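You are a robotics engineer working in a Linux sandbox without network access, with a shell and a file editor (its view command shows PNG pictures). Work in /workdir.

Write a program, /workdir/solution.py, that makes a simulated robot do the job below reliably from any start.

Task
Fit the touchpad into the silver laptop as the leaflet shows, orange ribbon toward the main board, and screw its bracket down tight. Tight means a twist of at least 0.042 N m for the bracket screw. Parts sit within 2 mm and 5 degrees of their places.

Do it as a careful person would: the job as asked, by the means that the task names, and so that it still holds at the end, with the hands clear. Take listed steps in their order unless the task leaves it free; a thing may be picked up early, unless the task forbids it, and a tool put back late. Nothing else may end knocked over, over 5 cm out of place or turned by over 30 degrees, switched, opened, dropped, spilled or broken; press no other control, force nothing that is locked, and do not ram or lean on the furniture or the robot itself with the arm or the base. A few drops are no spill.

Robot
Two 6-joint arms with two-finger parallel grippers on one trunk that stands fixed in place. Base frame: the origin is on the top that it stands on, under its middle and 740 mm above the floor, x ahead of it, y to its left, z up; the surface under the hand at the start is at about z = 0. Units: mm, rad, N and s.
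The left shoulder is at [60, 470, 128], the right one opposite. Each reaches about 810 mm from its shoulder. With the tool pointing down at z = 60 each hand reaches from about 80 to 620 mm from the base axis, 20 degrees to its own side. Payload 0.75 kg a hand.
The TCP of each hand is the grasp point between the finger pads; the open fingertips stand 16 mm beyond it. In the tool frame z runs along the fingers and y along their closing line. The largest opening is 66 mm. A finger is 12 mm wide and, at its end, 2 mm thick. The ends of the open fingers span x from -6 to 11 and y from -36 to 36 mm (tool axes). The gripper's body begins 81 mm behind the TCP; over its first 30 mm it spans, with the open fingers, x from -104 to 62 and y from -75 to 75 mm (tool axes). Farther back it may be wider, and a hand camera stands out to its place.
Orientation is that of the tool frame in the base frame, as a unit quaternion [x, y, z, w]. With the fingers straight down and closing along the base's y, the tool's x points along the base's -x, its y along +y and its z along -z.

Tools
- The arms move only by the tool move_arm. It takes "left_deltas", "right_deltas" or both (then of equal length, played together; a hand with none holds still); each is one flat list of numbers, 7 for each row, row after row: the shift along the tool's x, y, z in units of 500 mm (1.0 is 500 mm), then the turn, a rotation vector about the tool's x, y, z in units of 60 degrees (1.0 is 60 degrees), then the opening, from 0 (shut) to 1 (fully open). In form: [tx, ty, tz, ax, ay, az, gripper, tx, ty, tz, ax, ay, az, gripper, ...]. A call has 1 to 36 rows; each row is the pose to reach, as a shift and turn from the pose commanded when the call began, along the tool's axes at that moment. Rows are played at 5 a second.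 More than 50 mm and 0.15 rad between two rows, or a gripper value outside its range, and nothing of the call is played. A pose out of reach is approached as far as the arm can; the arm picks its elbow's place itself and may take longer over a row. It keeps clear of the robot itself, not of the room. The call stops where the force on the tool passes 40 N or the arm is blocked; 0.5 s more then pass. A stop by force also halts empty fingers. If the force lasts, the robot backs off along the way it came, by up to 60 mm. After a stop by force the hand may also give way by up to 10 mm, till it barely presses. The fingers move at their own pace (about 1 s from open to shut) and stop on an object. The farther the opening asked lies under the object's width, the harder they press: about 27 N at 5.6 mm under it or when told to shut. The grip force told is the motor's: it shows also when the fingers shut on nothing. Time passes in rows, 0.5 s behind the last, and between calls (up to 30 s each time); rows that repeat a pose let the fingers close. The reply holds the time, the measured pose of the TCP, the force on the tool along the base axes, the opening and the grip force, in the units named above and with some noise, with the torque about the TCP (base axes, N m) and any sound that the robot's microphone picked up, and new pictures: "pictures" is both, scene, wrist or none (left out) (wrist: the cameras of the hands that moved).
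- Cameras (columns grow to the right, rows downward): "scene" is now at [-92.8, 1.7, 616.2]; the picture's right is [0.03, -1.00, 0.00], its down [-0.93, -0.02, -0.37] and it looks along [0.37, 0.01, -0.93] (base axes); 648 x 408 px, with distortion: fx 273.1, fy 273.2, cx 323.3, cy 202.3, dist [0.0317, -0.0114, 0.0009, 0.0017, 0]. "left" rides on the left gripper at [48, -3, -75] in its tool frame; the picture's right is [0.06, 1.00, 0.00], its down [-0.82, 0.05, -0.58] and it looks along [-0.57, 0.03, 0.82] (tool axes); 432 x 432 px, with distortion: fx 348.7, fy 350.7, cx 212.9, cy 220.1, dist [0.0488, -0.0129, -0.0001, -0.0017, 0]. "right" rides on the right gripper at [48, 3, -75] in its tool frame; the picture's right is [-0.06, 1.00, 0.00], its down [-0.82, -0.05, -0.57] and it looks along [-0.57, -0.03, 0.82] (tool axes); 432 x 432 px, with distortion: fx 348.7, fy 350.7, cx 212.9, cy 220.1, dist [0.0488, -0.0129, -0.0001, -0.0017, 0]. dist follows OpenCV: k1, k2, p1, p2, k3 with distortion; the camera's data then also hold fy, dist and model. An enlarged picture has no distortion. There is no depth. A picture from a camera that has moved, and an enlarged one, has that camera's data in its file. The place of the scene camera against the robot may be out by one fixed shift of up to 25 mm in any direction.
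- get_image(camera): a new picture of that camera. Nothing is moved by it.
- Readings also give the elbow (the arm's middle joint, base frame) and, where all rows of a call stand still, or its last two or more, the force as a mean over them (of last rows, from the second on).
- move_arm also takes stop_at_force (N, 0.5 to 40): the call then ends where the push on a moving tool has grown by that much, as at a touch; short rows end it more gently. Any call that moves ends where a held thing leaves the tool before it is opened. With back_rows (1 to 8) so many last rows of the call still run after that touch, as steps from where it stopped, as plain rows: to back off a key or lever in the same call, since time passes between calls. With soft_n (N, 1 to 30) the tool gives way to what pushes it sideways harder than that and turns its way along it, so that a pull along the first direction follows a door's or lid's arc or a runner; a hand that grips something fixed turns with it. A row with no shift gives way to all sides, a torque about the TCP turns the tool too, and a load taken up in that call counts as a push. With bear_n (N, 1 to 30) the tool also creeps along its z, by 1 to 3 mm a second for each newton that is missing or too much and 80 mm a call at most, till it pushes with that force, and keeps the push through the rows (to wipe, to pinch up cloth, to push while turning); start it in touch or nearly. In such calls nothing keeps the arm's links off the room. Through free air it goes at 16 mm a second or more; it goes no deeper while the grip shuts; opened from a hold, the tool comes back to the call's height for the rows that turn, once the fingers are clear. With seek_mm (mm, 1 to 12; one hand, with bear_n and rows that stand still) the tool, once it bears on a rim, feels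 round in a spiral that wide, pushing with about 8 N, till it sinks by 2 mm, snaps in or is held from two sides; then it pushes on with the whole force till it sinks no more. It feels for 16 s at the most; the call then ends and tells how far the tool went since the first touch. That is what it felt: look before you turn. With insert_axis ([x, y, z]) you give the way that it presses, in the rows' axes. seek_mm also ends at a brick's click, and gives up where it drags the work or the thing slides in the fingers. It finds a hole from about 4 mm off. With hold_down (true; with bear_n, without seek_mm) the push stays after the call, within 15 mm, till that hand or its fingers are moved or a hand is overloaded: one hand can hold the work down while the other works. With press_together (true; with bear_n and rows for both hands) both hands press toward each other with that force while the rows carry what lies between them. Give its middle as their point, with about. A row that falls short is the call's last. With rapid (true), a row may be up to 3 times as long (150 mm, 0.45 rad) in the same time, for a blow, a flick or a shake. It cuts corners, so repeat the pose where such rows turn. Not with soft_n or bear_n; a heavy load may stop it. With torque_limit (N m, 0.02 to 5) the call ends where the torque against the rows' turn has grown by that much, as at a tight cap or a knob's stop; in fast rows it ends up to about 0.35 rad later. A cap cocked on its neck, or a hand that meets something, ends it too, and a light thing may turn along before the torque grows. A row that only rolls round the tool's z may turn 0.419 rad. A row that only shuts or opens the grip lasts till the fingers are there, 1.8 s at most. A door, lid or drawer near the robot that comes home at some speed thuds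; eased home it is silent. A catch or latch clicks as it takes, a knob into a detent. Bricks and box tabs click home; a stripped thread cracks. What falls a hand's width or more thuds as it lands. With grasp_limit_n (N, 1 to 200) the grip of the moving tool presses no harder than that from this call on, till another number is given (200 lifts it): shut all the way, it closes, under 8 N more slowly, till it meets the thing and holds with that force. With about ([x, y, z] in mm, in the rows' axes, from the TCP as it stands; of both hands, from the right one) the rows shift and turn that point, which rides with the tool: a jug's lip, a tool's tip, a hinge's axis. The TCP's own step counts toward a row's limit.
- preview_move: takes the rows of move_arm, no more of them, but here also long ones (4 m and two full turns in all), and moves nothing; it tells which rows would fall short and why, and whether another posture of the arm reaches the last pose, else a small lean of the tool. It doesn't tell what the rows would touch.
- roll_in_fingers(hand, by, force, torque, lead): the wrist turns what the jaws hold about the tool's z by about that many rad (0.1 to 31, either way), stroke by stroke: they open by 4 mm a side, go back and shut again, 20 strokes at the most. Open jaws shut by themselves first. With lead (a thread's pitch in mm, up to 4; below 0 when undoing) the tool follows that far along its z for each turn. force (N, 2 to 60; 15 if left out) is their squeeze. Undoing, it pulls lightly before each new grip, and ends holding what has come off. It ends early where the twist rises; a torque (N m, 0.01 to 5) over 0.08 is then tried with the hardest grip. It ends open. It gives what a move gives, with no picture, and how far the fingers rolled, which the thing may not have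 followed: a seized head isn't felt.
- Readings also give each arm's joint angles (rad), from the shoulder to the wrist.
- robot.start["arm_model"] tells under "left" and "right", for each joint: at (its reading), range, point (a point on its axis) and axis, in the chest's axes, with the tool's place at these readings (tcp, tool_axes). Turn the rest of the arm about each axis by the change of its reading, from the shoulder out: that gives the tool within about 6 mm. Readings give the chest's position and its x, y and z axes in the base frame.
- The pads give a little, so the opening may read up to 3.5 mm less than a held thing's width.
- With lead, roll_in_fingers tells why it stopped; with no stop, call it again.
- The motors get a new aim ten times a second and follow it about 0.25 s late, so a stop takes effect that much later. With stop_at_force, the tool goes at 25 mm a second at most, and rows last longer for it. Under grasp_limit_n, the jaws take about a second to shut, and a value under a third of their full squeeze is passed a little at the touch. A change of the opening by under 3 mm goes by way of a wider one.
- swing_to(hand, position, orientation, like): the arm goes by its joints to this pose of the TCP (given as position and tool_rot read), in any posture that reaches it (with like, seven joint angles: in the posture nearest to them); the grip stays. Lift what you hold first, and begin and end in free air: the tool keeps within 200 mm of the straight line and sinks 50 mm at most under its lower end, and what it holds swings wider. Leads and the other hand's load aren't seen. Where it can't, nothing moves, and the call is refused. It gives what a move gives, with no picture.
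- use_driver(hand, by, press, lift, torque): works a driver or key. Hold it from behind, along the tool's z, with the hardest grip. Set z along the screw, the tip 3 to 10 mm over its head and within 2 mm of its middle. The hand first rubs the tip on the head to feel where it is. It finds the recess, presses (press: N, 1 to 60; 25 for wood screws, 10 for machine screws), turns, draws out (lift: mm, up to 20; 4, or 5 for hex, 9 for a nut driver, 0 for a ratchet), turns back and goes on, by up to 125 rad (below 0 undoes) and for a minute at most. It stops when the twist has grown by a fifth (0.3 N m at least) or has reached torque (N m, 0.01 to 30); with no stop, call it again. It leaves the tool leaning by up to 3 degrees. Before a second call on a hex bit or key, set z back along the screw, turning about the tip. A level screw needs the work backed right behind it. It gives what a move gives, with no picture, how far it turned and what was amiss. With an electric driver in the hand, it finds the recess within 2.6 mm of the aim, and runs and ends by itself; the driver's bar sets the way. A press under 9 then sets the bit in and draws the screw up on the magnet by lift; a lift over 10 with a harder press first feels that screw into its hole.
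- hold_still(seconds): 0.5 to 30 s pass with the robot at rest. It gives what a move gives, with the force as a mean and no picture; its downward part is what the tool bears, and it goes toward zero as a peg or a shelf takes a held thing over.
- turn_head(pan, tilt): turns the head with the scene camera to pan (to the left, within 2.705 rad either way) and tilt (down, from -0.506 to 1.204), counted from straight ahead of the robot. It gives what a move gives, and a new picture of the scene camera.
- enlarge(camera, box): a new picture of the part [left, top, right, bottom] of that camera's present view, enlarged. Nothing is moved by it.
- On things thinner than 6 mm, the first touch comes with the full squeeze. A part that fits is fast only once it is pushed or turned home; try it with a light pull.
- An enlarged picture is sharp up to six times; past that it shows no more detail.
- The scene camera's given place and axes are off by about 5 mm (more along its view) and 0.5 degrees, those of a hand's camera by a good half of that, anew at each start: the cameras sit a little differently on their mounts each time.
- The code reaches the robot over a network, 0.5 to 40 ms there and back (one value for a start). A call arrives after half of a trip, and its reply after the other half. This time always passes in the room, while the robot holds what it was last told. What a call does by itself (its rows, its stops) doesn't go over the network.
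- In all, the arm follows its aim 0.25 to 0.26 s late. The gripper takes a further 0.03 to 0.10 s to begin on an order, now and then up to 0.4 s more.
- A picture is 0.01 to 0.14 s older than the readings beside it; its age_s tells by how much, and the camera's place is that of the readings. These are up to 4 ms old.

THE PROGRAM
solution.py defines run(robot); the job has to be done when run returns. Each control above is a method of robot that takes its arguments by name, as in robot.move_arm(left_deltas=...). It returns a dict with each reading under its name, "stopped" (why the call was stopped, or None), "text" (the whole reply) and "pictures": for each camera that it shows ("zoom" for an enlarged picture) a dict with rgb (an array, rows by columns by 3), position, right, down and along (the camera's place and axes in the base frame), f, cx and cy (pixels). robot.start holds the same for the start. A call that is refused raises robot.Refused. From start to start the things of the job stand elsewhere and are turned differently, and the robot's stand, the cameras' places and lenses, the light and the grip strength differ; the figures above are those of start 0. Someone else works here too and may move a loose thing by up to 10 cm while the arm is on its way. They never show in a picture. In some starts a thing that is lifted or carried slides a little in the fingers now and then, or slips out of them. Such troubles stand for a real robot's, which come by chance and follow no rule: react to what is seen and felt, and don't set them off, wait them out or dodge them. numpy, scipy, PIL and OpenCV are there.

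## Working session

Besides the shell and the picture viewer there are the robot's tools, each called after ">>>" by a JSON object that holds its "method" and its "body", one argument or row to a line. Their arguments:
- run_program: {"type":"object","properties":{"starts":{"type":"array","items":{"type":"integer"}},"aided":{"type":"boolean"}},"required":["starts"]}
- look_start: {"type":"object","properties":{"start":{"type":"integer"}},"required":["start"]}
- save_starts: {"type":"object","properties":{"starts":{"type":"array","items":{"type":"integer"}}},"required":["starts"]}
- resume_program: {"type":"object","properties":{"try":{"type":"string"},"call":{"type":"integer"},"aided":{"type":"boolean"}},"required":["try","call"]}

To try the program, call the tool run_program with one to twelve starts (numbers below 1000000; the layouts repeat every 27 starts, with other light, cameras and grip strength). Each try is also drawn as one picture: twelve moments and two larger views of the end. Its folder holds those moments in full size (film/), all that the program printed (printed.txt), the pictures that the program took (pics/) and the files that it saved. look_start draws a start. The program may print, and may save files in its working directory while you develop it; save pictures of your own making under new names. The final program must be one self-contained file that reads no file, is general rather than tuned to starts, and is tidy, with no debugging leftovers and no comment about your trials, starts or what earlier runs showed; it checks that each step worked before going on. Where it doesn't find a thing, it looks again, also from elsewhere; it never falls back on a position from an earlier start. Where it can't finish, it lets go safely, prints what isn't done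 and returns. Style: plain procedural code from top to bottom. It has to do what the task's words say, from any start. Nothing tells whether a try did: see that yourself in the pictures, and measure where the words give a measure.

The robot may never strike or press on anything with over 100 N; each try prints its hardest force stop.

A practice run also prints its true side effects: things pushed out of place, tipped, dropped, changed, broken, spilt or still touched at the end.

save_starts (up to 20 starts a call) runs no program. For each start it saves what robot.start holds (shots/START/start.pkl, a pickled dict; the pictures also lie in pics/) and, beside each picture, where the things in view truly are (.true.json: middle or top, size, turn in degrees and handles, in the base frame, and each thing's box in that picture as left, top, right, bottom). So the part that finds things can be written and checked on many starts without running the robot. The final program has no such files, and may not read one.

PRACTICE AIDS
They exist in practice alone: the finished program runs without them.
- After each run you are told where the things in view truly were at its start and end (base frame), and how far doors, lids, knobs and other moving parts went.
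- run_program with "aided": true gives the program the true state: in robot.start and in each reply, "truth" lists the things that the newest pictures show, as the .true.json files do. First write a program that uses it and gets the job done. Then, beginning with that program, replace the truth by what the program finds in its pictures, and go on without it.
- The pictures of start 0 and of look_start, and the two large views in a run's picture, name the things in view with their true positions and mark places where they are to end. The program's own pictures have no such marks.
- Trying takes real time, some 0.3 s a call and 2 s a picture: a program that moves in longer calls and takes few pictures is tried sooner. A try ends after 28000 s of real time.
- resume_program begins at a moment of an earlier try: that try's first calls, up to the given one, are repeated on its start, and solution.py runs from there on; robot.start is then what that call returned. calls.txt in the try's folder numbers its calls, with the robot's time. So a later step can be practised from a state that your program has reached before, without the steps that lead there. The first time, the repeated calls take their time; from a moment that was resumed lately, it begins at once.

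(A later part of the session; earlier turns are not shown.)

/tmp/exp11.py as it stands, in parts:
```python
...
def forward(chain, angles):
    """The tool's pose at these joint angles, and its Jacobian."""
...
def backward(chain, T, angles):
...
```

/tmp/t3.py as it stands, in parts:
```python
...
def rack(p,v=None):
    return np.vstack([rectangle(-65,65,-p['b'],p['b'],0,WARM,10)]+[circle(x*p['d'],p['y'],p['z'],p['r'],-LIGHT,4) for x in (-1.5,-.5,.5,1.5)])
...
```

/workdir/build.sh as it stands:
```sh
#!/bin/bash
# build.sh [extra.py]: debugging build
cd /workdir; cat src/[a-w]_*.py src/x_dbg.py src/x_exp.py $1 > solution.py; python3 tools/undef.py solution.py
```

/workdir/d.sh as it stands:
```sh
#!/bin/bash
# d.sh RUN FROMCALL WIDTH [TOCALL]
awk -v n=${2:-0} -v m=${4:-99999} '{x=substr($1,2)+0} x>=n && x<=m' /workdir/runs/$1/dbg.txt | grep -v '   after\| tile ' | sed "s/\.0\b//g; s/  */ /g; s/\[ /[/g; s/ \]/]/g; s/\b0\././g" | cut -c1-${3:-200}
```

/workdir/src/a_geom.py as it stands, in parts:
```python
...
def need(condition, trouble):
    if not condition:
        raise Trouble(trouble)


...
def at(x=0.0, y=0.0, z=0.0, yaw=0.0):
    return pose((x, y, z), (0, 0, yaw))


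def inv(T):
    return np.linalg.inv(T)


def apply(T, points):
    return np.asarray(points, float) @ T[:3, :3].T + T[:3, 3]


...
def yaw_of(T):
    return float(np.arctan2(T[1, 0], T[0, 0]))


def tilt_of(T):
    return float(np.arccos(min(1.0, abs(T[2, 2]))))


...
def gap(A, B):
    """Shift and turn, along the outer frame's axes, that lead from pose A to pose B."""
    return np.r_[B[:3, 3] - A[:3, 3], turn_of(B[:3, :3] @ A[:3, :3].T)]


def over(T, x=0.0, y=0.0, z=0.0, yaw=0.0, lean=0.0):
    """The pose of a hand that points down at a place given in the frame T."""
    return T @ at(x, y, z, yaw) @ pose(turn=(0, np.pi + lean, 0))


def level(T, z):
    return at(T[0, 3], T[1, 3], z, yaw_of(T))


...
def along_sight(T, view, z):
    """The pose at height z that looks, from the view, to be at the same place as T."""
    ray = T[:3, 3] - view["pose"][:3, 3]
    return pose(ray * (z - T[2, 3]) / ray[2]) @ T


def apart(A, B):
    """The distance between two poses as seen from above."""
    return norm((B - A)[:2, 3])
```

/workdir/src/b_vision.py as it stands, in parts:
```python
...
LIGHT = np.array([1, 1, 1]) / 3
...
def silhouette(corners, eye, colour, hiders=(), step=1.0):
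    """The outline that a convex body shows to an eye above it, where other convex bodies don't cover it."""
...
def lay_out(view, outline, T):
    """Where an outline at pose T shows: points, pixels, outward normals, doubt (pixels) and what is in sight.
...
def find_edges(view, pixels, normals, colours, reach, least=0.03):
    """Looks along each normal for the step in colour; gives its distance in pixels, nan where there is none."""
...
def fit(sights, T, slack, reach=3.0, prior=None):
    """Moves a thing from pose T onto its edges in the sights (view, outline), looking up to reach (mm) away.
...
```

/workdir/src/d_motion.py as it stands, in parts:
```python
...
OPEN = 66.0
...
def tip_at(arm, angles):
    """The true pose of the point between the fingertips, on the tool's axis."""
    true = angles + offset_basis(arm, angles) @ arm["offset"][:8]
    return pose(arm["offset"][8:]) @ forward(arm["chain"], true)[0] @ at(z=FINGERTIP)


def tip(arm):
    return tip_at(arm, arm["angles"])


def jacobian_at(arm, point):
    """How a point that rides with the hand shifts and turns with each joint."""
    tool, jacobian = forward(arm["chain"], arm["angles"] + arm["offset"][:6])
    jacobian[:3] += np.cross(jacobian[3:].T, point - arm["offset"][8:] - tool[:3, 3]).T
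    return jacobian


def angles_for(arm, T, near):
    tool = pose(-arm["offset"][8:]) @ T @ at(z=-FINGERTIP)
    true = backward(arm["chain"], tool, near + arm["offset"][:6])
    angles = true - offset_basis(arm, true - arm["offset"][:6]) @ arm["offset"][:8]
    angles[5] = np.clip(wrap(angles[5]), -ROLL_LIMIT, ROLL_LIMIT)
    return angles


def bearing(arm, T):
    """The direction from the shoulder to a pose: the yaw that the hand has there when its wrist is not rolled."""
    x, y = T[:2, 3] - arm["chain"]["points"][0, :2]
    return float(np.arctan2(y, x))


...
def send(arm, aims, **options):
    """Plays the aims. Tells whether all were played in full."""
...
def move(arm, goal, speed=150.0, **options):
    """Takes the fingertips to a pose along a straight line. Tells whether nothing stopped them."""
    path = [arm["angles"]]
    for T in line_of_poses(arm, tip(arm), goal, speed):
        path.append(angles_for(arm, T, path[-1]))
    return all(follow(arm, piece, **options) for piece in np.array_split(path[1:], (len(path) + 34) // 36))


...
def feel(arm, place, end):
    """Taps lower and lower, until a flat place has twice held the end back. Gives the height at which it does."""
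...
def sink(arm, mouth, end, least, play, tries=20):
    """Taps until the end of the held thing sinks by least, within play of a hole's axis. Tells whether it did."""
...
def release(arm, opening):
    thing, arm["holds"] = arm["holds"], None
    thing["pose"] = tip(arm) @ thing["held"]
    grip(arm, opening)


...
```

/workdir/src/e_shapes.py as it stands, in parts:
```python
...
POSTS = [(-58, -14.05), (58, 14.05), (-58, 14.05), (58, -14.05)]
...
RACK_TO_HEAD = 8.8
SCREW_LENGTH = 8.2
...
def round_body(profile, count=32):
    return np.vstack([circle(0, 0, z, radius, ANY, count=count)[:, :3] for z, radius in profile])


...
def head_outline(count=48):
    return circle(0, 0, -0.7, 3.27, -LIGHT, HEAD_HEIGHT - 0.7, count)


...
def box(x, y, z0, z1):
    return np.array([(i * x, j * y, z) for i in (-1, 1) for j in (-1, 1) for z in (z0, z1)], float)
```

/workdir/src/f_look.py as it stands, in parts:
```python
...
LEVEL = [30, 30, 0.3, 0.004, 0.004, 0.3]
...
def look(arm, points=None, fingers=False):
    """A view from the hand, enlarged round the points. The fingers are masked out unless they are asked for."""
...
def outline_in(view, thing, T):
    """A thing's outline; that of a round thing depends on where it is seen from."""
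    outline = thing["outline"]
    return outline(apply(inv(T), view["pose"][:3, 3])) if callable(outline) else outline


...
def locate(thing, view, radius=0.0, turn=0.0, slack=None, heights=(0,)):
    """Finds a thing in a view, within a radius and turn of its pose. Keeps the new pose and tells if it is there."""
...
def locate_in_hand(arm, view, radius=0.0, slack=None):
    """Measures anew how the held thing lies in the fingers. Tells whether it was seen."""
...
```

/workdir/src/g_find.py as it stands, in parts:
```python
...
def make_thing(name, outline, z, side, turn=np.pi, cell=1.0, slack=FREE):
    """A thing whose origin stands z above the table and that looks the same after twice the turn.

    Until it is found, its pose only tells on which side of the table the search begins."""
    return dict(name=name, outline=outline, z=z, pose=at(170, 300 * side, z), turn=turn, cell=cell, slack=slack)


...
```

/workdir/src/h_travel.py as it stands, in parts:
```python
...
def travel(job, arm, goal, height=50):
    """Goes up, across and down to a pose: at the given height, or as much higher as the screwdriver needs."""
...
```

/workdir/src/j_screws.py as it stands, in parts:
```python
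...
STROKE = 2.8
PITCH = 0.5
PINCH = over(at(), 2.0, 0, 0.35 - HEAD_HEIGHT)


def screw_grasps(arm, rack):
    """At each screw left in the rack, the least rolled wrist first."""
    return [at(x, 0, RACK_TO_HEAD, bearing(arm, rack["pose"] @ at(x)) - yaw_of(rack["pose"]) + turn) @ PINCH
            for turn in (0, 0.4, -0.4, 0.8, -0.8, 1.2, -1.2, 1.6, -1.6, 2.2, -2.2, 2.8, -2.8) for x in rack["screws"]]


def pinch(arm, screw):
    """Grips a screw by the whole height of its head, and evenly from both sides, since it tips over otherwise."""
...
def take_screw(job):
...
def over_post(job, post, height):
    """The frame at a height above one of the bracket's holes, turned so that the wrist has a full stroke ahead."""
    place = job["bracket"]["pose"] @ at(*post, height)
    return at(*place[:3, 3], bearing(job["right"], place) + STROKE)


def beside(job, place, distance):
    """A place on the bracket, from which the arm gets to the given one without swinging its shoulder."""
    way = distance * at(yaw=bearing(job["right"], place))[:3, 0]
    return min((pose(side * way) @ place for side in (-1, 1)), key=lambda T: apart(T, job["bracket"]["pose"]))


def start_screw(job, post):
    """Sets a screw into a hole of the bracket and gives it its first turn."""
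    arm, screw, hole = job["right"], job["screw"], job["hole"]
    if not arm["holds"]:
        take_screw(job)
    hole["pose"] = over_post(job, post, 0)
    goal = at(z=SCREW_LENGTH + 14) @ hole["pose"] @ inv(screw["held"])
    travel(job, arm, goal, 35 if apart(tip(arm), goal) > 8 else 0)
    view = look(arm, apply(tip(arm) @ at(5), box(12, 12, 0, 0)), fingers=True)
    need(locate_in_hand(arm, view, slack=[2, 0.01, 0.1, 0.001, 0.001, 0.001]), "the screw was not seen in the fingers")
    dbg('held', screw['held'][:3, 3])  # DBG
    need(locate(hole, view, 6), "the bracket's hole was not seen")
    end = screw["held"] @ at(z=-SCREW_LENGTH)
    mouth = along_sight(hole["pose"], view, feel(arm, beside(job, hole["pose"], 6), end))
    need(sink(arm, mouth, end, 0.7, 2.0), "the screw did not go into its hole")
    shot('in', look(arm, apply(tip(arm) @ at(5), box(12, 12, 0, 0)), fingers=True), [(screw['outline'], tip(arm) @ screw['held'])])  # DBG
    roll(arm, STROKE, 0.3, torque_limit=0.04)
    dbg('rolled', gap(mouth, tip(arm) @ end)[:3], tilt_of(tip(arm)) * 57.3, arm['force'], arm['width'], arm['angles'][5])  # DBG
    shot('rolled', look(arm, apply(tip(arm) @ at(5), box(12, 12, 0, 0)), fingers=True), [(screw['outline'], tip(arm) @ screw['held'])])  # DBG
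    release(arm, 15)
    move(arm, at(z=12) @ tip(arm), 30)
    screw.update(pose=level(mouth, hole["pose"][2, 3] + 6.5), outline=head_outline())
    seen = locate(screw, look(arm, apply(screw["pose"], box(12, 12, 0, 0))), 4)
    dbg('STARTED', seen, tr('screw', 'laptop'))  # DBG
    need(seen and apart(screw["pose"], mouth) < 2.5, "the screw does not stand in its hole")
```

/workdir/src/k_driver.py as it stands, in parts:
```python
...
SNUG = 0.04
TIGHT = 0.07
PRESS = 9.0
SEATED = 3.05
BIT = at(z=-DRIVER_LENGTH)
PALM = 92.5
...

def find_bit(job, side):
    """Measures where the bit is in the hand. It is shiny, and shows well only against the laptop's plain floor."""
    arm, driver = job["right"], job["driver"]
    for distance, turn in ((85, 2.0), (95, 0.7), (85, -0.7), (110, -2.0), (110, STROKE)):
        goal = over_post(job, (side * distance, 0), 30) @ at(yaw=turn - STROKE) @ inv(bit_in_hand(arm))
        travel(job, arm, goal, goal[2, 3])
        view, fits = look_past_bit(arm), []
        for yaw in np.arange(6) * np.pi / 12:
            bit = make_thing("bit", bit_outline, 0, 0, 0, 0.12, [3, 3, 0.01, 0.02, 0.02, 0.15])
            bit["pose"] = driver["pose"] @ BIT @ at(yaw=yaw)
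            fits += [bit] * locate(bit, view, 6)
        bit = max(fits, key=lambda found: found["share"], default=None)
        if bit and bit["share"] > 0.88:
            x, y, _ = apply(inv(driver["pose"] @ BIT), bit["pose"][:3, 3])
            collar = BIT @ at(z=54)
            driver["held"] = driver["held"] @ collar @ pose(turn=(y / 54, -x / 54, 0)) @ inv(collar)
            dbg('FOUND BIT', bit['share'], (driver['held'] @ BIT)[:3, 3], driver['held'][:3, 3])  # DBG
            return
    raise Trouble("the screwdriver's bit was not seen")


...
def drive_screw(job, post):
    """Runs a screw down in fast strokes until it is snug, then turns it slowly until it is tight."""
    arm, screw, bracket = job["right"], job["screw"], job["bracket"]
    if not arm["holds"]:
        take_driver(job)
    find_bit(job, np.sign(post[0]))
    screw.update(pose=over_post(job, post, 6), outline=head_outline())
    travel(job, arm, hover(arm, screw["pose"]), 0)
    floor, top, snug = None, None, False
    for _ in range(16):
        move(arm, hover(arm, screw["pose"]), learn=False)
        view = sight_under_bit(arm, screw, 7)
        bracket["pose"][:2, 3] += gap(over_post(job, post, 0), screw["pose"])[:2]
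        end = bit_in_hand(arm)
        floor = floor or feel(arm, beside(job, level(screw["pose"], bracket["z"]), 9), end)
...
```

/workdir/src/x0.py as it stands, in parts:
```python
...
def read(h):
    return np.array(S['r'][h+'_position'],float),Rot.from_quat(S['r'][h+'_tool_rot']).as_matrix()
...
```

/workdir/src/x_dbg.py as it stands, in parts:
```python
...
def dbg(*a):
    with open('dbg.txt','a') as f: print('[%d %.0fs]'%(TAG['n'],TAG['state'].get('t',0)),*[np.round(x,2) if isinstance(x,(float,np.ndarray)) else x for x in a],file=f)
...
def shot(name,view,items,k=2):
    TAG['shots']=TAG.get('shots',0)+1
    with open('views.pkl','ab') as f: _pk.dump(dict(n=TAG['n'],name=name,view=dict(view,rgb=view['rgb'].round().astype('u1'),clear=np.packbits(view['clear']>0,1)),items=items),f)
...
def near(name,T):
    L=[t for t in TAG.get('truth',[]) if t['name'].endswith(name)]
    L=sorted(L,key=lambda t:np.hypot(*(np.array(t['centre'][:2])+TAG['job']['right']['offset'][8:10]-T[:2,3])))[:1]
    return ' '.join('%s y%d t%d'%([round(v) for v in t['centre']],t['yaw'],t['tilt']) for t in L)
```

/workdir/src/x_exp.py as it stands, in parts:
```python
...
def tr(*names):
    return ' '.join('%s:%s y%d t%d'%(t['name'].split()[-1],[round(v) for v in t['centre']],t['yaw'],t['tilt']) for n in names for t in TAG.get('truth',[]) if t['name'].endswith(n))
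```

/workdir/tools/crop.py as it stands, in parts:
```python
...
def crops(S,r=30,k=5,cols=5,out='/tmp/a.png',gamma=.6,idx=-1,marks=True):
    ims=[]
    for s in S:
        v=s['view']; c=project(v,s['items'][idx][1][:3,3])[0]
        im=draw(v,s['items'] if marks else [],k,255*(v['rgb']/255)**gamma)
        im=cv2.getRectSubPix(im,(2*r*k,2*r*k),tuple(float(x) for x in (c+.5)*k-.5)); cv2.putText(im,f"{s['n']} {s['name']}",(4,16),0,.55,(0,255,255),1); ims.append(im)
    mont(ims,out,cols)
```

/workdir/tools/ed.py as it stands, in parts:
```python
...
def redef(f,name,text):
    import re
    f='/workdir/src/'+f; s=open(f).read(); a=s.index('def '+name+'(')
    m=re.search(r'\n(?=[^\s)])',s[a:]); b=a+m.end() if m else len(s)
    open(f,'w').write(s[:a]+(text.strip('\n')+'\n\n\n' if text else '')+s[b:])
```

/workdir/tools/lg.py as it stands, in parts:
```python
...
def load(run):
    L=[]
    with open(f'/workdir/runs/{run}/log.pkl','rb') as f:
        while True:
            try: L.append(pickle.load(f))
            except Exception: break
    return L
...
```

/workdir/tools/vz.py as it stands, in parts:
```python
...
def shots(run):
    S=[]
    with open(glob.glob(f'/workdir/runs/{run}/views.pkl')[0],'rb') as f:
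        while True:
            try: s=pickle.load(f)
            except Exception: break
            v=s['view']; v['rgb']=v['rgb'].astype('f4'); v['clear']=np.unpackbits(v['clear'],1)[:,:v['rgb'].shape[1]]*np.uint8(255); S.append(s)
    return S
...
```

```bash
cd /workdir; ./d.sh 053_start6 343 220 356; ./d.sh 053_start7 552 200 566; for s in 6 7; do ./d.sh 053_start$s 0 200 | grep 'STROKE\|STEP t\|FOUND\|STEP put' | sed 's/STROKE//; s/False/F/; s/\[[0-9]* //' | cut -c1-110; done
```

```text
[343 431s] palm 0 [.08 .26 .68 .38 -.31 .27] [.4 1.4 5.1]
[344 432s] palm 2 [1.03 1.24 .5 .64 -.55 -.05] [-2.4 -3.1 6.2]
[345 433s] grab screwdriver 12.2 [-.56 .64 -91.94 -.43 -.48 .08]
[350 442s] locate screwdriver 1 1 [-. . . -.57 .51 -.01] @ [134.36 96.73 178.89]
[350 442s] bit [-1.57 .93 43.49] [-. -. -92.5]
[350 442s] locate bit .38 .99 [-.15 -.95 -.04 -1.02 1.78 19.99] @ [134.18 94.24 42.86]
[350 442s] locate bit .5 1 [-.12 -.95 .01 -1.12 1.12 5.36] @ [134.21 94.24 42.91]
[350 442s] locate bit .45 1 [-.12 -.95 .01 -1.21 .64 -9.47] @ [134.21 94.24 42.91]
[350 442s] locate bit .36 .99 [-.11 -.97 -. -1.38 .2 -23.84] @ [134.22 94.21 42.9]
[350 442s] locate bit .32 .89 [-.14 -1.11 -.01 -1.85 -.14 -34.5] @ [134.19 94.08 42.89]
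[350 442s] locate bit .36 .66 [-.87 -1.21 .01 -1.03 .09 3.83] @ [133.46 93.98 42.91]
[350 442s] FOUND BIT 1 [-1.97 1.8 43.47] [.61 -1.32 -92.47]
[351 443s] STOP ['right hand out of reach, approached as far as the arm can: row 1 (row 1: the arm is stretched; short by 5 mm and .017 rad)'] [135.18 96.63 86.41] [. -.5 -.8]
[351 443s] TROUBLE tighten screw 1 the right arm was stopped on its way
[355 446s] locate screwdriver 1 1 [-. -. . -. -.01 .] @ [137.68 97.84 171.63]
[355 446s] bit [-1.96 1.81 43.47] [.61 -1.32 -92.47]
[355 446s] locate bit .35 .63 [-.75 -.3 .03 -.34 -1.08 -11.42] @ [135.7 91.74 35.8]
[355 446s] locate bit .47 .98 [-.02 -.04 . -.2 1.27 5.04] @ [136.43 92. 35.77]
[355 446s] locate bit .42 .97 [-.01 -.04 . -.46 .49 -9.71] @ [136.43 91.99 35.77]
[355 446s] locate bit .35 .96 [-.01 -.06 -. -.81 -.36 -24.27] @ [136.44 91.97 35.76]
[355 446s] locate bit .33 .5 [-.44 -.68 .03 .59 -.5 -6.57] @ [136.01 91.35 35.8]
[355 446s] locate bit .37 .63 [-.76 -.3 .02 -.23 -.32 2.92] @ [135.69 91.74 35.78]
[355 446s] FOUND BIT .98 [-1.99 1.84 43.47] [.65 -1.36 -92.47]
[552 793s] tap 1.6 [.32 1.08 -.27] 5.7 .13
[553 795s] tap 1.6 [-.25 .8 -.58] 4.1 .24
[554 797s] pressed [.27 .26 -.7] [1.5 2.4 13.9] .19
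[555 799s] STOP ['stopped in row 6 (right hand): the torque grew by the amount asked; the commanded pose is now the measured one'] [165.59 -36.55 60.31] [-.7 -2.3 -1.6]
[555 799s] STROKE 3.05 [.16 .59] 1.33 [-.7 -2.3 -1.6] .12 -1.46 True -.05 12.2 [152, -32, 14] y16 t0
[560 803s] locate screwdriver 1 .86 [-. -. . -.01 .01 -.] @ [160.75 -37.42 165.67]
[560 803s] bit [-1.06 1.87 43.48] [.49 -1.48 -92.47]
[560 803s] locate screw .81 .53 [.95 1.19 -. -. -. .] @ [164.74 -37.27 18.56]
[560 803s] TROUBLE tighten screw 2 the screw was not seen under the bit
[564 807s] locate screwdriver 1 .88 [-. -. -. -.02 -.06 .] @ [152.7 -61.28 180.61]
[564 807s] bit [-.92 1.95 43.48] [.49 -1.48 -92.47]
[564 807s] locate bit .45 .83 [-.81 -.08 . -.21 -.26 -19.7] @ [151.51 -64.97 44.66]
[564 807s] locate bit .42 .67 [-1.71 -.18 .01 .07 .54 -1.11] @ [150.62 -65.07 44.67]
[564 807s] locate bit .49 1 [.01 .05 -. .08 .69 13.3] @ [152.34 -64.84 44.66]
[564 807s] locate bit .52 1 [.01 .04 -. -.05 .28 -1.21] @ [152.34 -64.85 44.66]
[564 807s] locate bit .48 1 [.01 .04 -. -.15 -.08 -16.31] @ [152.33 -64.85 44.66]
[564 807s] locate bit .49 .85 [-.76 -.06 . .11 -.14 -5.83] @ [151.56 -64.95 44.66]
[564 807s] FOUND BIT 1 [-.9 1.91 43.48] [.46 -1.42 -92.48]
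409s] STEP tighten screw 1 509
442s] FOUND BIT 1 [-1.97 1.8 43.47] [.61 -1.32 -92.47]
446s] FOUND BIT .98 [-1.99 1.84 43.47] [.65 -1.36 -92.47]
486s]  5.58 [2.13 -.2] .07 [.9 2.5 .3] .94 -2.64 True .01 12.2 [123, 81, 17] y90 t0
509s]  5.1 [.65 1.02] 2.99 [1.4 -2.5 14.8] 2.13 .62 F .01 12.2 [123, 81, 16] y-107 t0
540s]  4.65 [.93 .98] 2.7 [.9 -3. 14.7] 2.13 .62 F .03 12.2 [123, 81, 16] y71 t0
563s]  4.21 [-.23 .15] 4.24 [-2. -10.1 -.1] 1.11 -2.77 F -.01 12.2 [123, 81, 16] y71 t0
592s]  4.88 [.93 .57] 2.39 [-1.6 -8.4 12.9] 1.97 .62 F .05 12.2 [123, 81, 16] y-113 t0
611s]  4.44 [.77 .59] 2.1 [-.8 -7. 15.8] 1.85 .62 F .05 12.2 [123, 82, 16] y67 t0
635s]  3.99 [.95 .72] 1.99 [.3 -9.4 11.7] 2.06 .63 F .03 12.2 [123, 82, 15] y-113 t0
663s]  3.54 [.89 .72] 1.33 [.3 2.8 17.] 1.77 .62 F 0 12.2 [123, 82, 15] y67 t0
686s]  3.1 [-.04 -.53] 3.51 [-1.9 -12. .5] .9 -2.77 F .03 12.2 [123, 82, 15] y67 t0
711s]  3.95 [1.06 .14] 1.33 [-1.6 -16.6 10.] 1.98 .62 F .01 12.2 [123, 82, 15] y-113 t0
728s]  3.5 [.93 .18] .91 [.5 -9.3 11.4] 1.79 .62 F .02 12.2 [123, 82, 15] y72 t0
746s]  3.06 [.56 .76] .88 [-.2 -8.4 12.5] 1.67 .62 F 0 12.2 [123, 82, 14] y-113 t0
763s]  3.05 [.66 .57] .52 [.9 3.5 15.8] 1.6 .61 F .07 12.2 [123, 82, 14] y67 t0
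776s]  3.05 [-.3 .83] .51 [-.2 1. -.1] .98 -1.91 True .02 12.2 [123, 82, 14] y42 t0
778s] STEP tighten screw 2 1059
783s] FOUND BIT .89 [-.75 2.61 43.46] [.41 -2.07 -92.45]
817s]  5.42 [.39 .19] 2.69 [.7 -.1 12.5] .57 2.79 F .01 12.2 [153, -34, 16] y120 t0
831s]  4.97 [.48 .15] 3.69 [.8 -1.2 15.] .34 2.79 F .03 12.2 [153, -33, 16] y164 t0
847s]  4.53 [.17 .55] 2 [-.4 2.2 16.5] .45 2.79 F .01 12.2 [153, -33, 15] y-152 t0
862s]  4.08 [.22 .09] 2.52 [-.7 -2.6 16.4] .35 2.8 F .02 12.2 [153, -33, 15] y-107 t0
876s]  3.64 [.33 .1] 1 [-.1 -6.4 11.4] .45 2.8 F .05 12.2 [153, -33, 14] y-61 t0
891s]  3.19 [.09 .19] .52 [-.5 -3.7 -1.3] .49 2.78 True .04 12.2 [153, -33, 14] y39 t0
915s]  2.94 [.08 .24] .51 [-.2 -3.1 -1.7] .21 -1.65 True .02 12.2 [153, -33, 14] y22 t0
918s] STEP tighten screw 3 1298
928s] FOUND BIT 1 [-.24 2.63 43.47] [.32 -2.03 -92.45]
961s]  5.45 [.48 .04] 2.89 [.5 4.9 15.9] .74 2.79 F -.02 12.2 [151, 83, 16] y128 t0
976s]  5 [.32 .32] 3.59 [-.7 -5.2 11.7] .65 2.79 F .01 12.2 [151, 83, 16] y173 t0
994s]  4.56 [.89 .27] 1.91 [-1.1 -8.4 7.9] .64 2.8 F -.01 12.2 [151, 83, 15] y-146 t0
1011s]  4.11 [.26 .27] 2.8 [-2.8 -14.5 10.1] .69 2.79 F -.01 12.2 [151, 83, 15] y-102 t0
1026s]  3.66 [.33 .27] 1.2 [-1.4 -8.8 8.7] .63 2.79 F -.01 12.2 [151, 83, 14] y-59 t0
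1042s]  3.22 [.05 .52] .81 [-.1 -1.3 1.1] .56 2.79 True -.02 12.2 [151, 83, 14] y39 t0
1066s]  3.21 [.22 .28] .76 [.4 .1 .1] .13 -1.77 True -.02 12.2 [151, 83, 14] y32 t0
1068s] STEP tighten screw 4 1550
1073s] FOUND BIT 1 [-.06 2.69 43.46] [.39 -2.06 -92.45]
1102s]  5.63 [.38 .1] 2.79 [-.3 .5 16.5] .38 2.79 F .03 12.2 [125, -33, 16] y127 t0
1115s]  5.18 [.03 .02] 3.5 [-.8 -4.8 15.1] .28 2.79 F .03 12.2 [125, -33, 16] y171 t0
1129s]  4.74 [.47 .23] 1.83 [-.6 -.3 16.8] .34 2.8 F .03 12.2 [124, -33, 15] y-148 t0
1143s]  4.29 [.13 .08] 2.9 [-.3 -5.7 15.4] .18 2.79 F .03 12.2 [124, -33, 15] y-102 t0
1157s]  3.85 [.32 .04] .81 [-.7 -.1 17.3] .41 2.79 F .01 12.2 [124, -33, 14] y-56 t0
1171s]  3.4 [.41 .56] .63 [.5 -5.7 12.7] .19 2.79 F .05 12.2 [124, -33, 14] y36 t0
1182s]  3.05 [-.02 .29] .52 [-1.2 -1.9 -1.5] .36 -1.78 True .03 12.2 [124, -33, 14] y31 t0
1204s]  3.03 [.12 .3] .71 [-1.6 -2.5 -.9] .17 -1.66 True 0 12.2 [124, -33, 14] y28 t0
1207s] STEP put the screwdriver back 1793
1237s] STEP take the hand clear 1833
435s] STEP tighten screw 1 522
470s] FOUND BIT .91 [-.99 1.59 43.48] [.36 -1.12 -92.48]
512s]  5.91 [-.7 -.59] 5.85 [-2. -13. -.1] .03 -2.81 F -.03 12.4 [123, 83, 17] y84 t0
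541s]  5.81 [.43 .27] 2.78 [-1.4 -5.9 9.] .79 2.79 F -.01 12.4 [123, 83, 16] y140 t0
556s]  5.37 [-. .03] 3.75 [-1.6 -9.9 10.3] .4 2.79 F 0 12.4 [123, 83, 16] y-164 t0
572s]  4.92 [.6 .06] 1.87 [-1.3 -8.6 8.4] .53 2.8 F .01 12.4 [123, 83, 15] y-125 t0
587s]  4.48 [.35 -.16] 2.9 [-.9 -5.4 9.1] .45 2.79 F 0 12.4 [123, 83, 15] y-78 t0
602s]  4.03 [.35 .32] 1.21 [.3 7.4 14.6] .57 2.79 F -.02 12.4 [123, 83, 14] y-39 t0
618s]  3.58 [.25 .41] .79 [-1.1 -1.3 8.5] .53 2.79 F 0 12.2 [123, 83, 14] y49 t0
631s]  3.14 [.37 .35] 2.12 [-.2 -.6 1.1] .33 -2.51 True -.02 12.2 [123, 83, 14] y47 t0
655s]  3.21 [.64 .2] .93 [.5 -.2 .3] .46 -1.58 True .01 12.2 [123, 83, 14] y40 t0
657s] STEP tighten screw 2 827
662s] FOUND BIT .96 [-.88 1.84 43.48] [.49 -1.48 -92.47]
693s]  5.7 [.3 .09] 2.97 [.1 .4 13.3] .36 2.79 F .02 12.2 [152, -32, 16] y135 t0
718s]  5.25 [.52 -.06] 3.98 [-.8 1.2 17.] .33 2.8 F -.04 12.2 [152, -32, 16] y-180 t0
734s]  4.8 [.5 .1] 2.24 [. 2.8 16.] .38 2.8 F -.03 12.2 [152, -32, 15] y-136 t0
751s]  4.36 [.03 .19] 3.05 [-.3 .1 13.] .29 2.79 F .01 12.2 [152, -32, 15] y-88 t0
765s]  3.91 [.28 -.09] 1.45 [-.6 -4.4 10.6] .48 2.79 F -.01 12.2 [152, -32, 14] y-45 t0
782s]  3.47 [.27 -.08] .95 [-.3 -1. 11.2] .39 2.79 F .04 12.2 [152, -32, 14] y44 t0
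799s]  3.05 [.16 .59] 1.33 [-.7 -2.3 -1.6] .12 -1.46 True -.05 12.2 [152, -32, 14] y16 t0
807s] FOUND BIT 1 [-.9 1.91 43.48] [.46 -1.42 -92.48]
837s]  3.28 [.4 .12] 1.88 [-1. -3. .1] .1 -2.61 True 0 12.2 [152, -32, 14] y-5 t0
860s]  3.29 [.35 .42] .75 [-.9 -2.4 -.6] .13 -2.4 True .05 12.2 [152, -32, 14] y-10 t0
862s] STEP tighten screw 3 1153
867s] FOUND BIT .91 [-.68 2.04 43.48] [.39 -1.57 -92.47]
908s]  5.84 [.23 .05] 4.05 [-.7 -6.1 9.6] .67 2.79 F 0 12.4 [151, 84, 16] y127 t0
922s]  5.4 [.06 -.11] 3.95 [-1.4 -8.9 10.7] .64 2.8 F -.02 12.4 [151, 84, 16] y170 t0
936s]  4.95 [.1 .1] 3.26 [-1.8 -12.5 9.7] .87 2.79 F .04 12.4 [151, 84, 15] y-146 t0
956s]  4.51 [.5 -.05] 3.03 [-1.3 -13.6 7.9] .82 2.8 F .02 12.4 [151, 84, 15] y-103 t0
971s]  4.06 [.62 -.18] 2.53 [-.4 3.5 12.4] .84 2.79 F 0 12.4 [151, 84, 14] y-60 t0
987s]  3.62 [.11 -.16] 1.94 [-2.1 -13.2 8.1] .84 2.79 F 0 12.4 [151, 84, 14] y33 t0
999s]  3.17 [.54 -.15] .83 [-1.5 -5.3 -3.7] .64 -1.22 True -.05 12.4 [151, 84, 14] y6 t0
1017s]  2.95 [.44 .17] .79 [-.3 -2.9 -.4] .35 -2.56 True 0 12.4 [151, 84, 14] y5 t0
1020s] STEP tighten screw 4 1421
1024s] FOUND BIT 1 [-.27 2.18 43.47] [.38 -1.96 -92.46]
1056s]  5.32 [-.08 -.28] 3.88 [-.1 -2.8 14.] .07 2.79 F .01 12.4 [124, -32, 16] y128 t0
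1070s]  4.87 [.22 -.03] 3.36 [-.9 -3.6 14.4] .08 2.79 F -.06 12.4 [124, -32, 16] y169 t0
1084s]  4.43 [.14 .26] 2.89 [-1. -3.9 14.2] .11 2.79 F .01 12.4 [124, -32, 15] y-151 t0
1098s]  3.98 [.44 .01] 2.47 [.2 -3.2 14.2] .17 2.79 F -.03 12.4 [124, -32, 15] y-108 t0
1111s]  3.54 [.31 .25] 1.97 [-.1 -.9 13.3] .12 2.79 F 0 12.4 [124, -32, 14] y-65 t0
1128s]  3.09 [-. -.06] .4 [1.2 -2.9 -1.5] .45 1.84 True .01 12.4 [124, -32, 14] y15 t0
1150s]  2.72 [.31 .12] .45 [-.9 -3. -1.8] .16 -2.62 True .02 12.4 [124, -32, 14] y10 t0
1152s] STEP put the screwdriver back 1639
1184s] STEP take the hand clear 1681
```

```bash
cd /workdir; grep -l 'torque_limit' exp/*.py; ls runs | tail -42 | head -30 | tr '\n' ' '; grep STOP runs/053_start6/dbg.txt | cut -c1-210 | sed -n 2,5p; python3 - <<'E'
from tools.vz import *
for s in (6,7):
    L=load('053_start%d'%s)
    e=[(l['right_joint angles'][3],l['n']) for l in L if 'right_joint angles' in l and l['n']>300]
    A=L[-1]['arms']['right']
    print(s,sorted(e)[:5],np.round(A['offset'][:8]*57.3,1),A['offset'][8:].round(1))
print(A['chain']['range'],A['chain']['points'],A['chain']['at'])
for s in range(10):
    A=load('053_start%d'%s)[-1]['arms']['right']
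    J=load('053_start%d'%s)[-1]['job']
    P=J['bracket']['pose']@at(*POSTS[2])
    print(s,np.round(A['offset'][:6]*57.3,1),[round(angles_for(A,over(at(*P[:2,3],z,1.4)),np.array([1.4,.9,.8,0,1.5,0])*[0,1,1,1,1,1]+[A['angles'][0],0,0,0,0,0])[2],2) for z in (20,60,80,90)])
E
```

```text
exp/bear.py
exp/deep3.py
027_start12 028_start0 028_start12 029_start0 030_start0 031_start0 031_start12 032_start0 032_start12 033_start0 033_start12 034_start0 034_start12 035_start0 036_start0 037_start0 038_start0 039_start0 040_start0 041_start0 042_start0 043_start0 044_start0 045_start0 046_start0 047_start0 048_start0 049_start0 050_start0 051_start0 [376 486s] STOP ['stopped in row 2 (right hand): the torque grew by the amount asked; the commanded pose is now the measured one'] [124.44  78.41  60.45] [0.9 2.5 0.3]
[518 776s] STOP ['stopped in row 10 (right hand): the torque grew by the amount asked; the commanded pose is now the measured one'] [119.65  77.11  60.91] [-0.2  1.  -0.1]
[583 891s] STOP ['stopped in row 14 (right hand): the torque grew by the amount asked; the commanded pose is now the measured one'] [148.37 -41.39  59.96] [-0.5 -3.7 -1.3]
[595 915s] STOP ['stopped in row 13 (right hand): the torque grew by the amount asked; the commanded pose is now the measured one'] [151.36 -39.17  59.95] [-0.2 -3.1 -1.7]
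6 [(0.218, 352), (0.223, 351), (0.225, 348), (0.225, 349), (0.227, 605)] [ 0.3 -0.  -0.   0.4  0.2 -1.2 -0.3  0. ] [ 0.2 -8.4 -2.3]
7 [(0.41, 598), (0.422, 375), (0.485, 376), (0.485, 377), (0.492, 599)] [ 0.1  0.1 -0.7  1.7  0.   2.6 -0.4 -0. ] [ 15.  -11.7  -3.5]
[[-3.054  3.054]
 [-1.815  1.222]
 [ 0.035  3.107]
 [-3.054  3.054]
 [-1.833  2.199]
 [-3.054  3.054]] [[  60.  -470.    80. ]
 [  60.  -470.   128. ]
 [ 114.5 -425.2  425.6]
 [ 268.7 -298.4  437.6]
 [ 345.8 -235.   443.5]
 [ 344.9 -236.   338.8]] [ 0.688  0.037  1.474 -0.002  1.643  0.687]
0 [-0.5 -0.1 -0.5  1.8 -0.1  3.8] [np.float64(0.81), np.float64(0.71), np.float64(0.63), np.float64(0.58)]
1 [ 0.5 -0.3 -0.2  1.2 -0.9 -0.1] [np.float64(0.81), np.float64(0.7), np.float64(0.62), np.float64(0.57)]
2 [ 0.2 -0.6  0.  -0.4  1.9  2.4] [np.float64(0.84), np.float64(0.74), np.float64(0.67), np.float64(0.62)]
3 [ 1.8  0.6 -0.  -4.3 -0.4 -1.8] [np.float64(0.83), np.float64(0.73), np.float64(0.66), np.float64(0.61)]
4 [-0.5 -0.  -0.2  1.6 -1.1 -2.4] [np.float64(0.82), np.float64(0.72), np.float64(0.64), np.float64(0.6)]
5 [-0.1 -0.  -0.7  1.1  0.2  0.7] [np.float64(0.81), np.float64(0.7), np.float64(0.62), np.float64(0.57)]
6 [ 0.3 -0.  -0.   0.4  0.2 -1.2] [np.float64(0.88), np.float64(0.79), np.float64(0.72), np.float64(0.69)]
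7 [ 0.1  0.1 -0.7  1.7  0.   2.6] [np.float64(0.83), np.float64(0.72), np.float64(0.65), np.float64(0.6)]
8 [-0.1  0.3 -0.5  1.   1.4 -2.7] [np.float64(0.82), np.float64(0.72), np.float64(0.64), np.float64(0.6)]
9 [-0.   0.3 -0.8  0.5 -1.3 -2.2] [np.float64(0.81), np.float64(0.69), np.float64(0.61), np.float64(0.56)]
```

```bash
cd /workdir; python3 - <<'E'
from tools.crop import *
HEAD=[(-3.8,3.27),(-0.7,3.27),(0,2.6)]
def held(eye):
    o=silhouette(round_body(HEAD,96),eye,-LIGHT)
    return o[np.abs(o[:,1])<2.5]
S=[]
for s in range(10):
    A=shots('053_start%d'%s); out=[]
    for i,a in enumerate(A):
        if a['name']=='screw' and A[i-1]['name']=='in':
            th=make_thing("screw", held, 0, -1, 0, 0.3, [2, 0.01, 0.1, 0.001, 0.001, 0.001]); T0=th['pose']=a['items'][0][1]
            v=a['view']; T=T0
            for reach in (1.5,.6):
                o=outline_in(v,th,T); T,sh,_=fit([(v,o)],T,th['slack'],reach,T0)
            pts,px,n,d,seen=lay_out(v,o,T); off=find_edges(v,px,n,o[:,9:12],8)
            e=apply(inv(T),v['pose'][:3,3]); far=o[:,0]*e[0]>0
            out.append('%.2f %+.2f (%+.1f %+.1f)'%(sh,(inv(T0)@T)[0,3],np.nanmedian(off[far]),np.nanmedian(off[~far])))
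            a['items']=[(o,T)]; a['name']='s%d %.2f'%(s,sh); S.append(a)
    print(s,' | '.join(out))
crops(S,r=90,k=1,cols=10,gamma=.45)
E
```

```text
0 0.79 -0.02 (+0.1 +0.4) | 0.35 -0.34 (+0.4 +1.9)
1 0.83 -0.01 (+0.1 +0.4) | 0.85 -0.27 (-0.2 +2.9) | 0.85 -0.10 (+1.2 +0.6)
2 0.85 +0.01 (-0.1 +0.3) | 0.94 -0.00 (-0.0 +0.4) | 0.63 -0.26 (-0.0 +3.1)
3 0.79 -0.23 (-0.2 +2.0) | 0.48 -0.03 (+3.3 +0.1) | 0.56 -0.02 (+3.4 +0.2) | 0.60 -0.03 (+3.3 +0.1)
4 0.90 +0.01 (-0.2 -0.1) | 0.52 -0.17 (+0.6 +2.2)
5 0.79 -0.06 (+0.4 +0.6) | 0.90 -0.01 (+0.0 +0.6) | 0.50 -0.00 (+3.5 -0.0)
6 0.88 -0.02 (+0.1 +0.6) | 0.88 -0.02 (-0.1 +0.5) | 0.56 -0.01 (+3.1 +0.0) | 0.83 -0.30 (+0.1 +2.8)
7 0.83 +0.05 (-0.4 -0.3) | 0.83 -0.08 (+1.1 +0.5) | 0.83 -0.08 (+1.2 +0.4) | 0.56 -0.05 (+2.5 +0.3)
8 0.77 +0.12 (-0.4 -0.6) | 0.87 -0.07 (+1.4 +0.6) | 0.50 -0.04 (+2.7 +0.2) | 0.54 -0.27 (-0.0 +3.3)
9 0.69 +0.76 (+0.9 +0.0)
```

View /tmp/a.png

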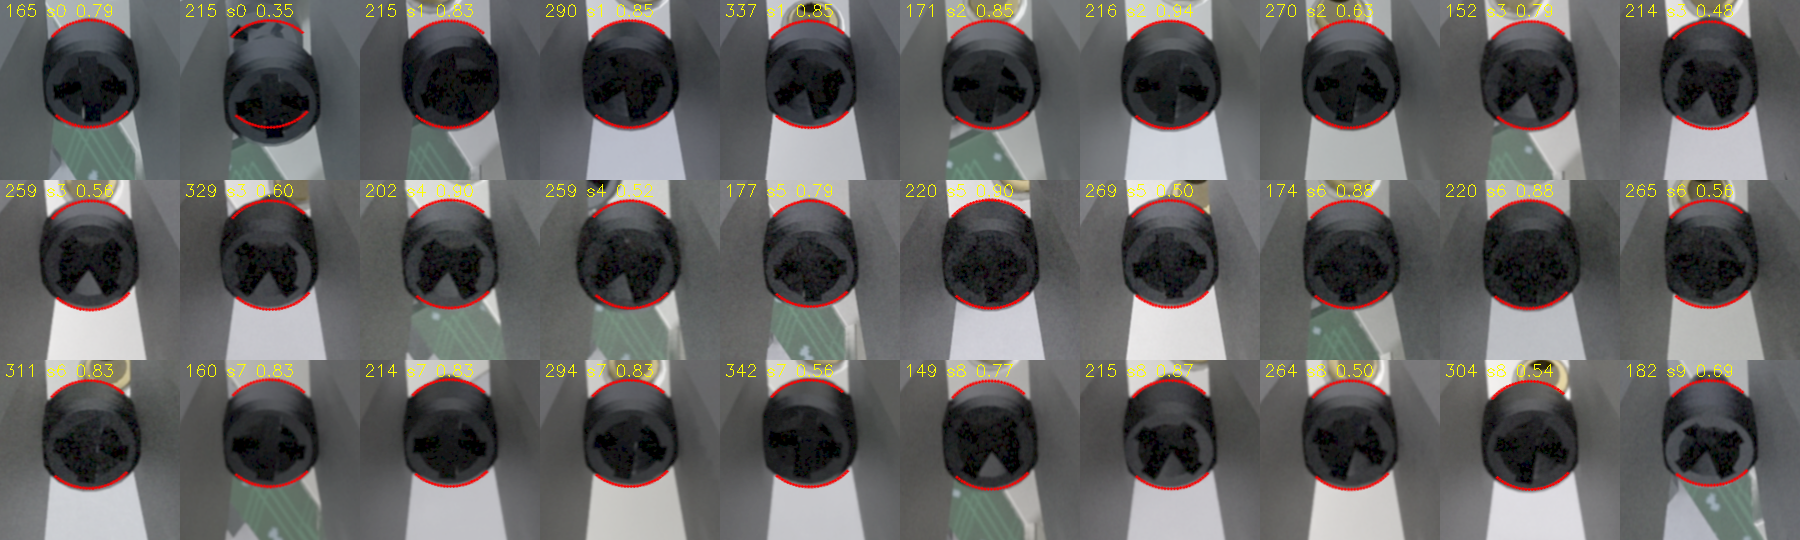

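```bash
cd /workdir; cp -r src old/src3; python3 - <<'E'
from tools.ed import *
s=open('src/d_motion.py').read()
s+='''def twist(arm, angle, point, place):
    """Rolls the wrist to an angle, and bends it so that a point beside its axis comes to a place and stays there."""
    aim, angles, aims = backward(arm["chain"], arm["aim"], arm["angles"]), arm["angles"].copy(), []
    wrist = jacobian_at(arm, apply(tip(arm), point))[:2, 3:5]
    for angles[5] in np.linspace(angles[5], angle, 37)[1:]:
        miss = (place[:3, 3] - apply(tip_at(arm, angles), point))[:2]
        step = np.linalg.solve(wrist, np.clip(miss, -0.6, 0.6))
        angles[3:5] += step
        aim[3:] = angles[3:] + arm["lag"][3:, 0] + arm["lag"][3:, 1] * np.clip(np.r_[step, 1] / 0.0005, -1, 1)
        aims.append(forward(arm["chain"], aim)[0])
    send(arm, aims)


'''
open('src/d_motion.py','w').write(s)
redef('j_screws.py','screw_grasps','''
def screw_grasps(arm, rack):
    """At each screw left in the rack. The arm wavers toward its shoulder, so the fingers best close that way."""
    turns = [(turn, 0) for turn in (1.57, -1.57, 1.2, -1.2, 2, -2, 0.8, -0.8, 2.4, -2.4, 0, 0.4, -0.4, 2.8, -2.8)]
    return [at(x, 0, RACK_TO_HEAD, bearing(arm, rack["pose"] @ at(x)) - yaw_of(rack["pose"]) + turn) @ PINCH
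            for turn, lean in turns for x in rack["screws"]]
''')
redef('j_screws.py','start_screw','''
def sight_post(job, post, height):
    """Locates the bracket, and a screw's head at a height over one of its holes. Tells whether one stands there."""
    screw, bracket = job["screw"], job["bracket"]
    job["right"]["opening"] = OPEN
    view = look(job["right"], apply(over_post(job, post, 0), box(36, 36, 0, 0)))
    need(locate(bracket, view, 8, slack=LEVEL), "the bracket was not seen")
    bracket["pose"] = level(bracket["pose"], bracket["z"])
    screw.update(pose=over_post(job, post, height), outline=head_outline())
    seen = locate(screw, view, 6)
    dbg('STARTED', seen, gap(over_post(job, post, height), screw['pose'])[:2], tr('screw', 'laptop'))  # DBG
    return seen and apart(screw["pose"], over_post(job, post, 0)) < 1.5


def start_screw(job, post):
    """Sets a screw into a hole of the bracket and gives it its first turn."""
    arm, screw, hole = job["right"], job["screw"], job["hole"]
    if not arm["holds"]:
        take_screw(job)
    hole["pose"] = over_post(job, post, 0)
    goal = hole["pose"] @ at(8, 0, SCREW_LENGTH + 14) @ inv(screw["held"])
    travel(job, arm, goal, 35 if apart(tip(arm), goal) > 20 else 0)
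    view = look(arm, apply(tip(arm) @ at(10), box(14, 14, 0, 0)), fingers=True)
    locate_in_hand(arm, view, slack=[2, 0.01, 0.1, 0.001, 0.001, 0.001])
    dbg('held', screw['held'][:3, 3], near('screw', tip(arm)))  # DBG
    need(locate(hole, view, 7), "the bracket's hole was not seen")
    end = screw["held"] @ at(z=-SCREW_LENGTH)
    mouth = along_sight(hole["pose"], view, feel(arm, beside(job, hole["pose"], 6), end))
    need(sink(arm, mouth, end, 0.7, 2.0), "the screw did not go into its hole")
    shot('in', look(arm, apply(tip(arm) @ at(5), box(12, 12, 0, 0)), fingers=True), [(screw['outline'], tip(arm) @ screw['held'])])  # DBG
    dbg('sunk', near('screw', tip(arm)))  # DBG
    twist(arm, arm["angles"][5] + 4.7, screw["held"][:3, 3], mouth)
    dbg('rolled', gap(mouth, tip(arm) @ end)[:3], tilt_of(tip(arm)) * 57.3, arm['force'], arm['width'], arm['angles'][5], near('screw', tip(arm)))  # DBG
    shot('rolled', look(arm, apply(tip(arm) @ at(5), box(12, 12, 0, 0)), fingers=True), [(screw['outline'], tip(arm) @ screw['held'])])  # DBG
    release(arm, 15)
    move(arm, at(z=14) @ tip(arm), 30)
    need(sight_post(job, post, STARTED), "the screw does not stand in its hole")
''')
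sub('j_screws.py','PITCH = 0.5\n','PITCH = 0.5\nSTARTED = 5.7\nSEATED = 3.05\n')
sub('k_driver.py','SEATED = 3.05\n','','TIGHT = 0.07','TIGHT = 0.085',
'def find_bit(job, side):','def find_bit(job):','(side * distance, 0)','(distance, 0)','find_bit(job, np.sign(post[0]))','find_bit(job)',
'over_post(job, post, 6), outline','over_post(job, post, STARTED), outline')
E
cat > exp/half.py <<'E'
def drive_screw(job,post): pass
def put_driver_back(job): pass
E
./build.sh exp/half.py; grep -h "tilt" runs/053_start9/dbg.txt | head -2; python3 - <<'E'
from tools.vz import *
for s,n in ((9,182),(0,165),(0,215),(4,208),(4,211)):
    l=[l for l in load('053_start%d'%s) if l['n']==n][0]
    print([t for t in l['truth'] if t['name'].endswith('screw')][-1])
E
```

```text
{'name': 'bracket screw', 'centre': [124.0, 89.0, 34.0], 'size': [7.0, 7.0, 8.0], 'yaw': 94.0, 'tilt': 5, 'foot_top_z': [29.0, 38.0]}
{'name': 'bracket screw', 'centre': [125.0, 90.0, 34.0], 'size': [7.0, 7.0, 8.0], 'yaw': 65.0, 'tilt': 1, 'foot_top_z': [30.0, 38.0]}
{'name': 'bracket screw', 'centre': [126.0, 89.0, 34.0], 'size': [7.0, 7.0, 8.0], 'yaw': 65.0, 'tilt': 2, 'foot_top_z': [30.0, 38.0]}
{'name': 'bracket screw', 'centre': [125.0, 88.0, 18.0], 'size': [7.0, 7.0, 8.0], 'yaw': 83.0, 'tilt': 1, 'foot_top_z': [14.0, 22.0]}
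{'name': 'bracket screw', 'centre': [122.0, 91.0, 19.0], 'size': [7.0, 7.0, 8.0], 'yaw': 126.0, 'tilt': 1, 'foot_top_z': [15.0, 23.0]}
```

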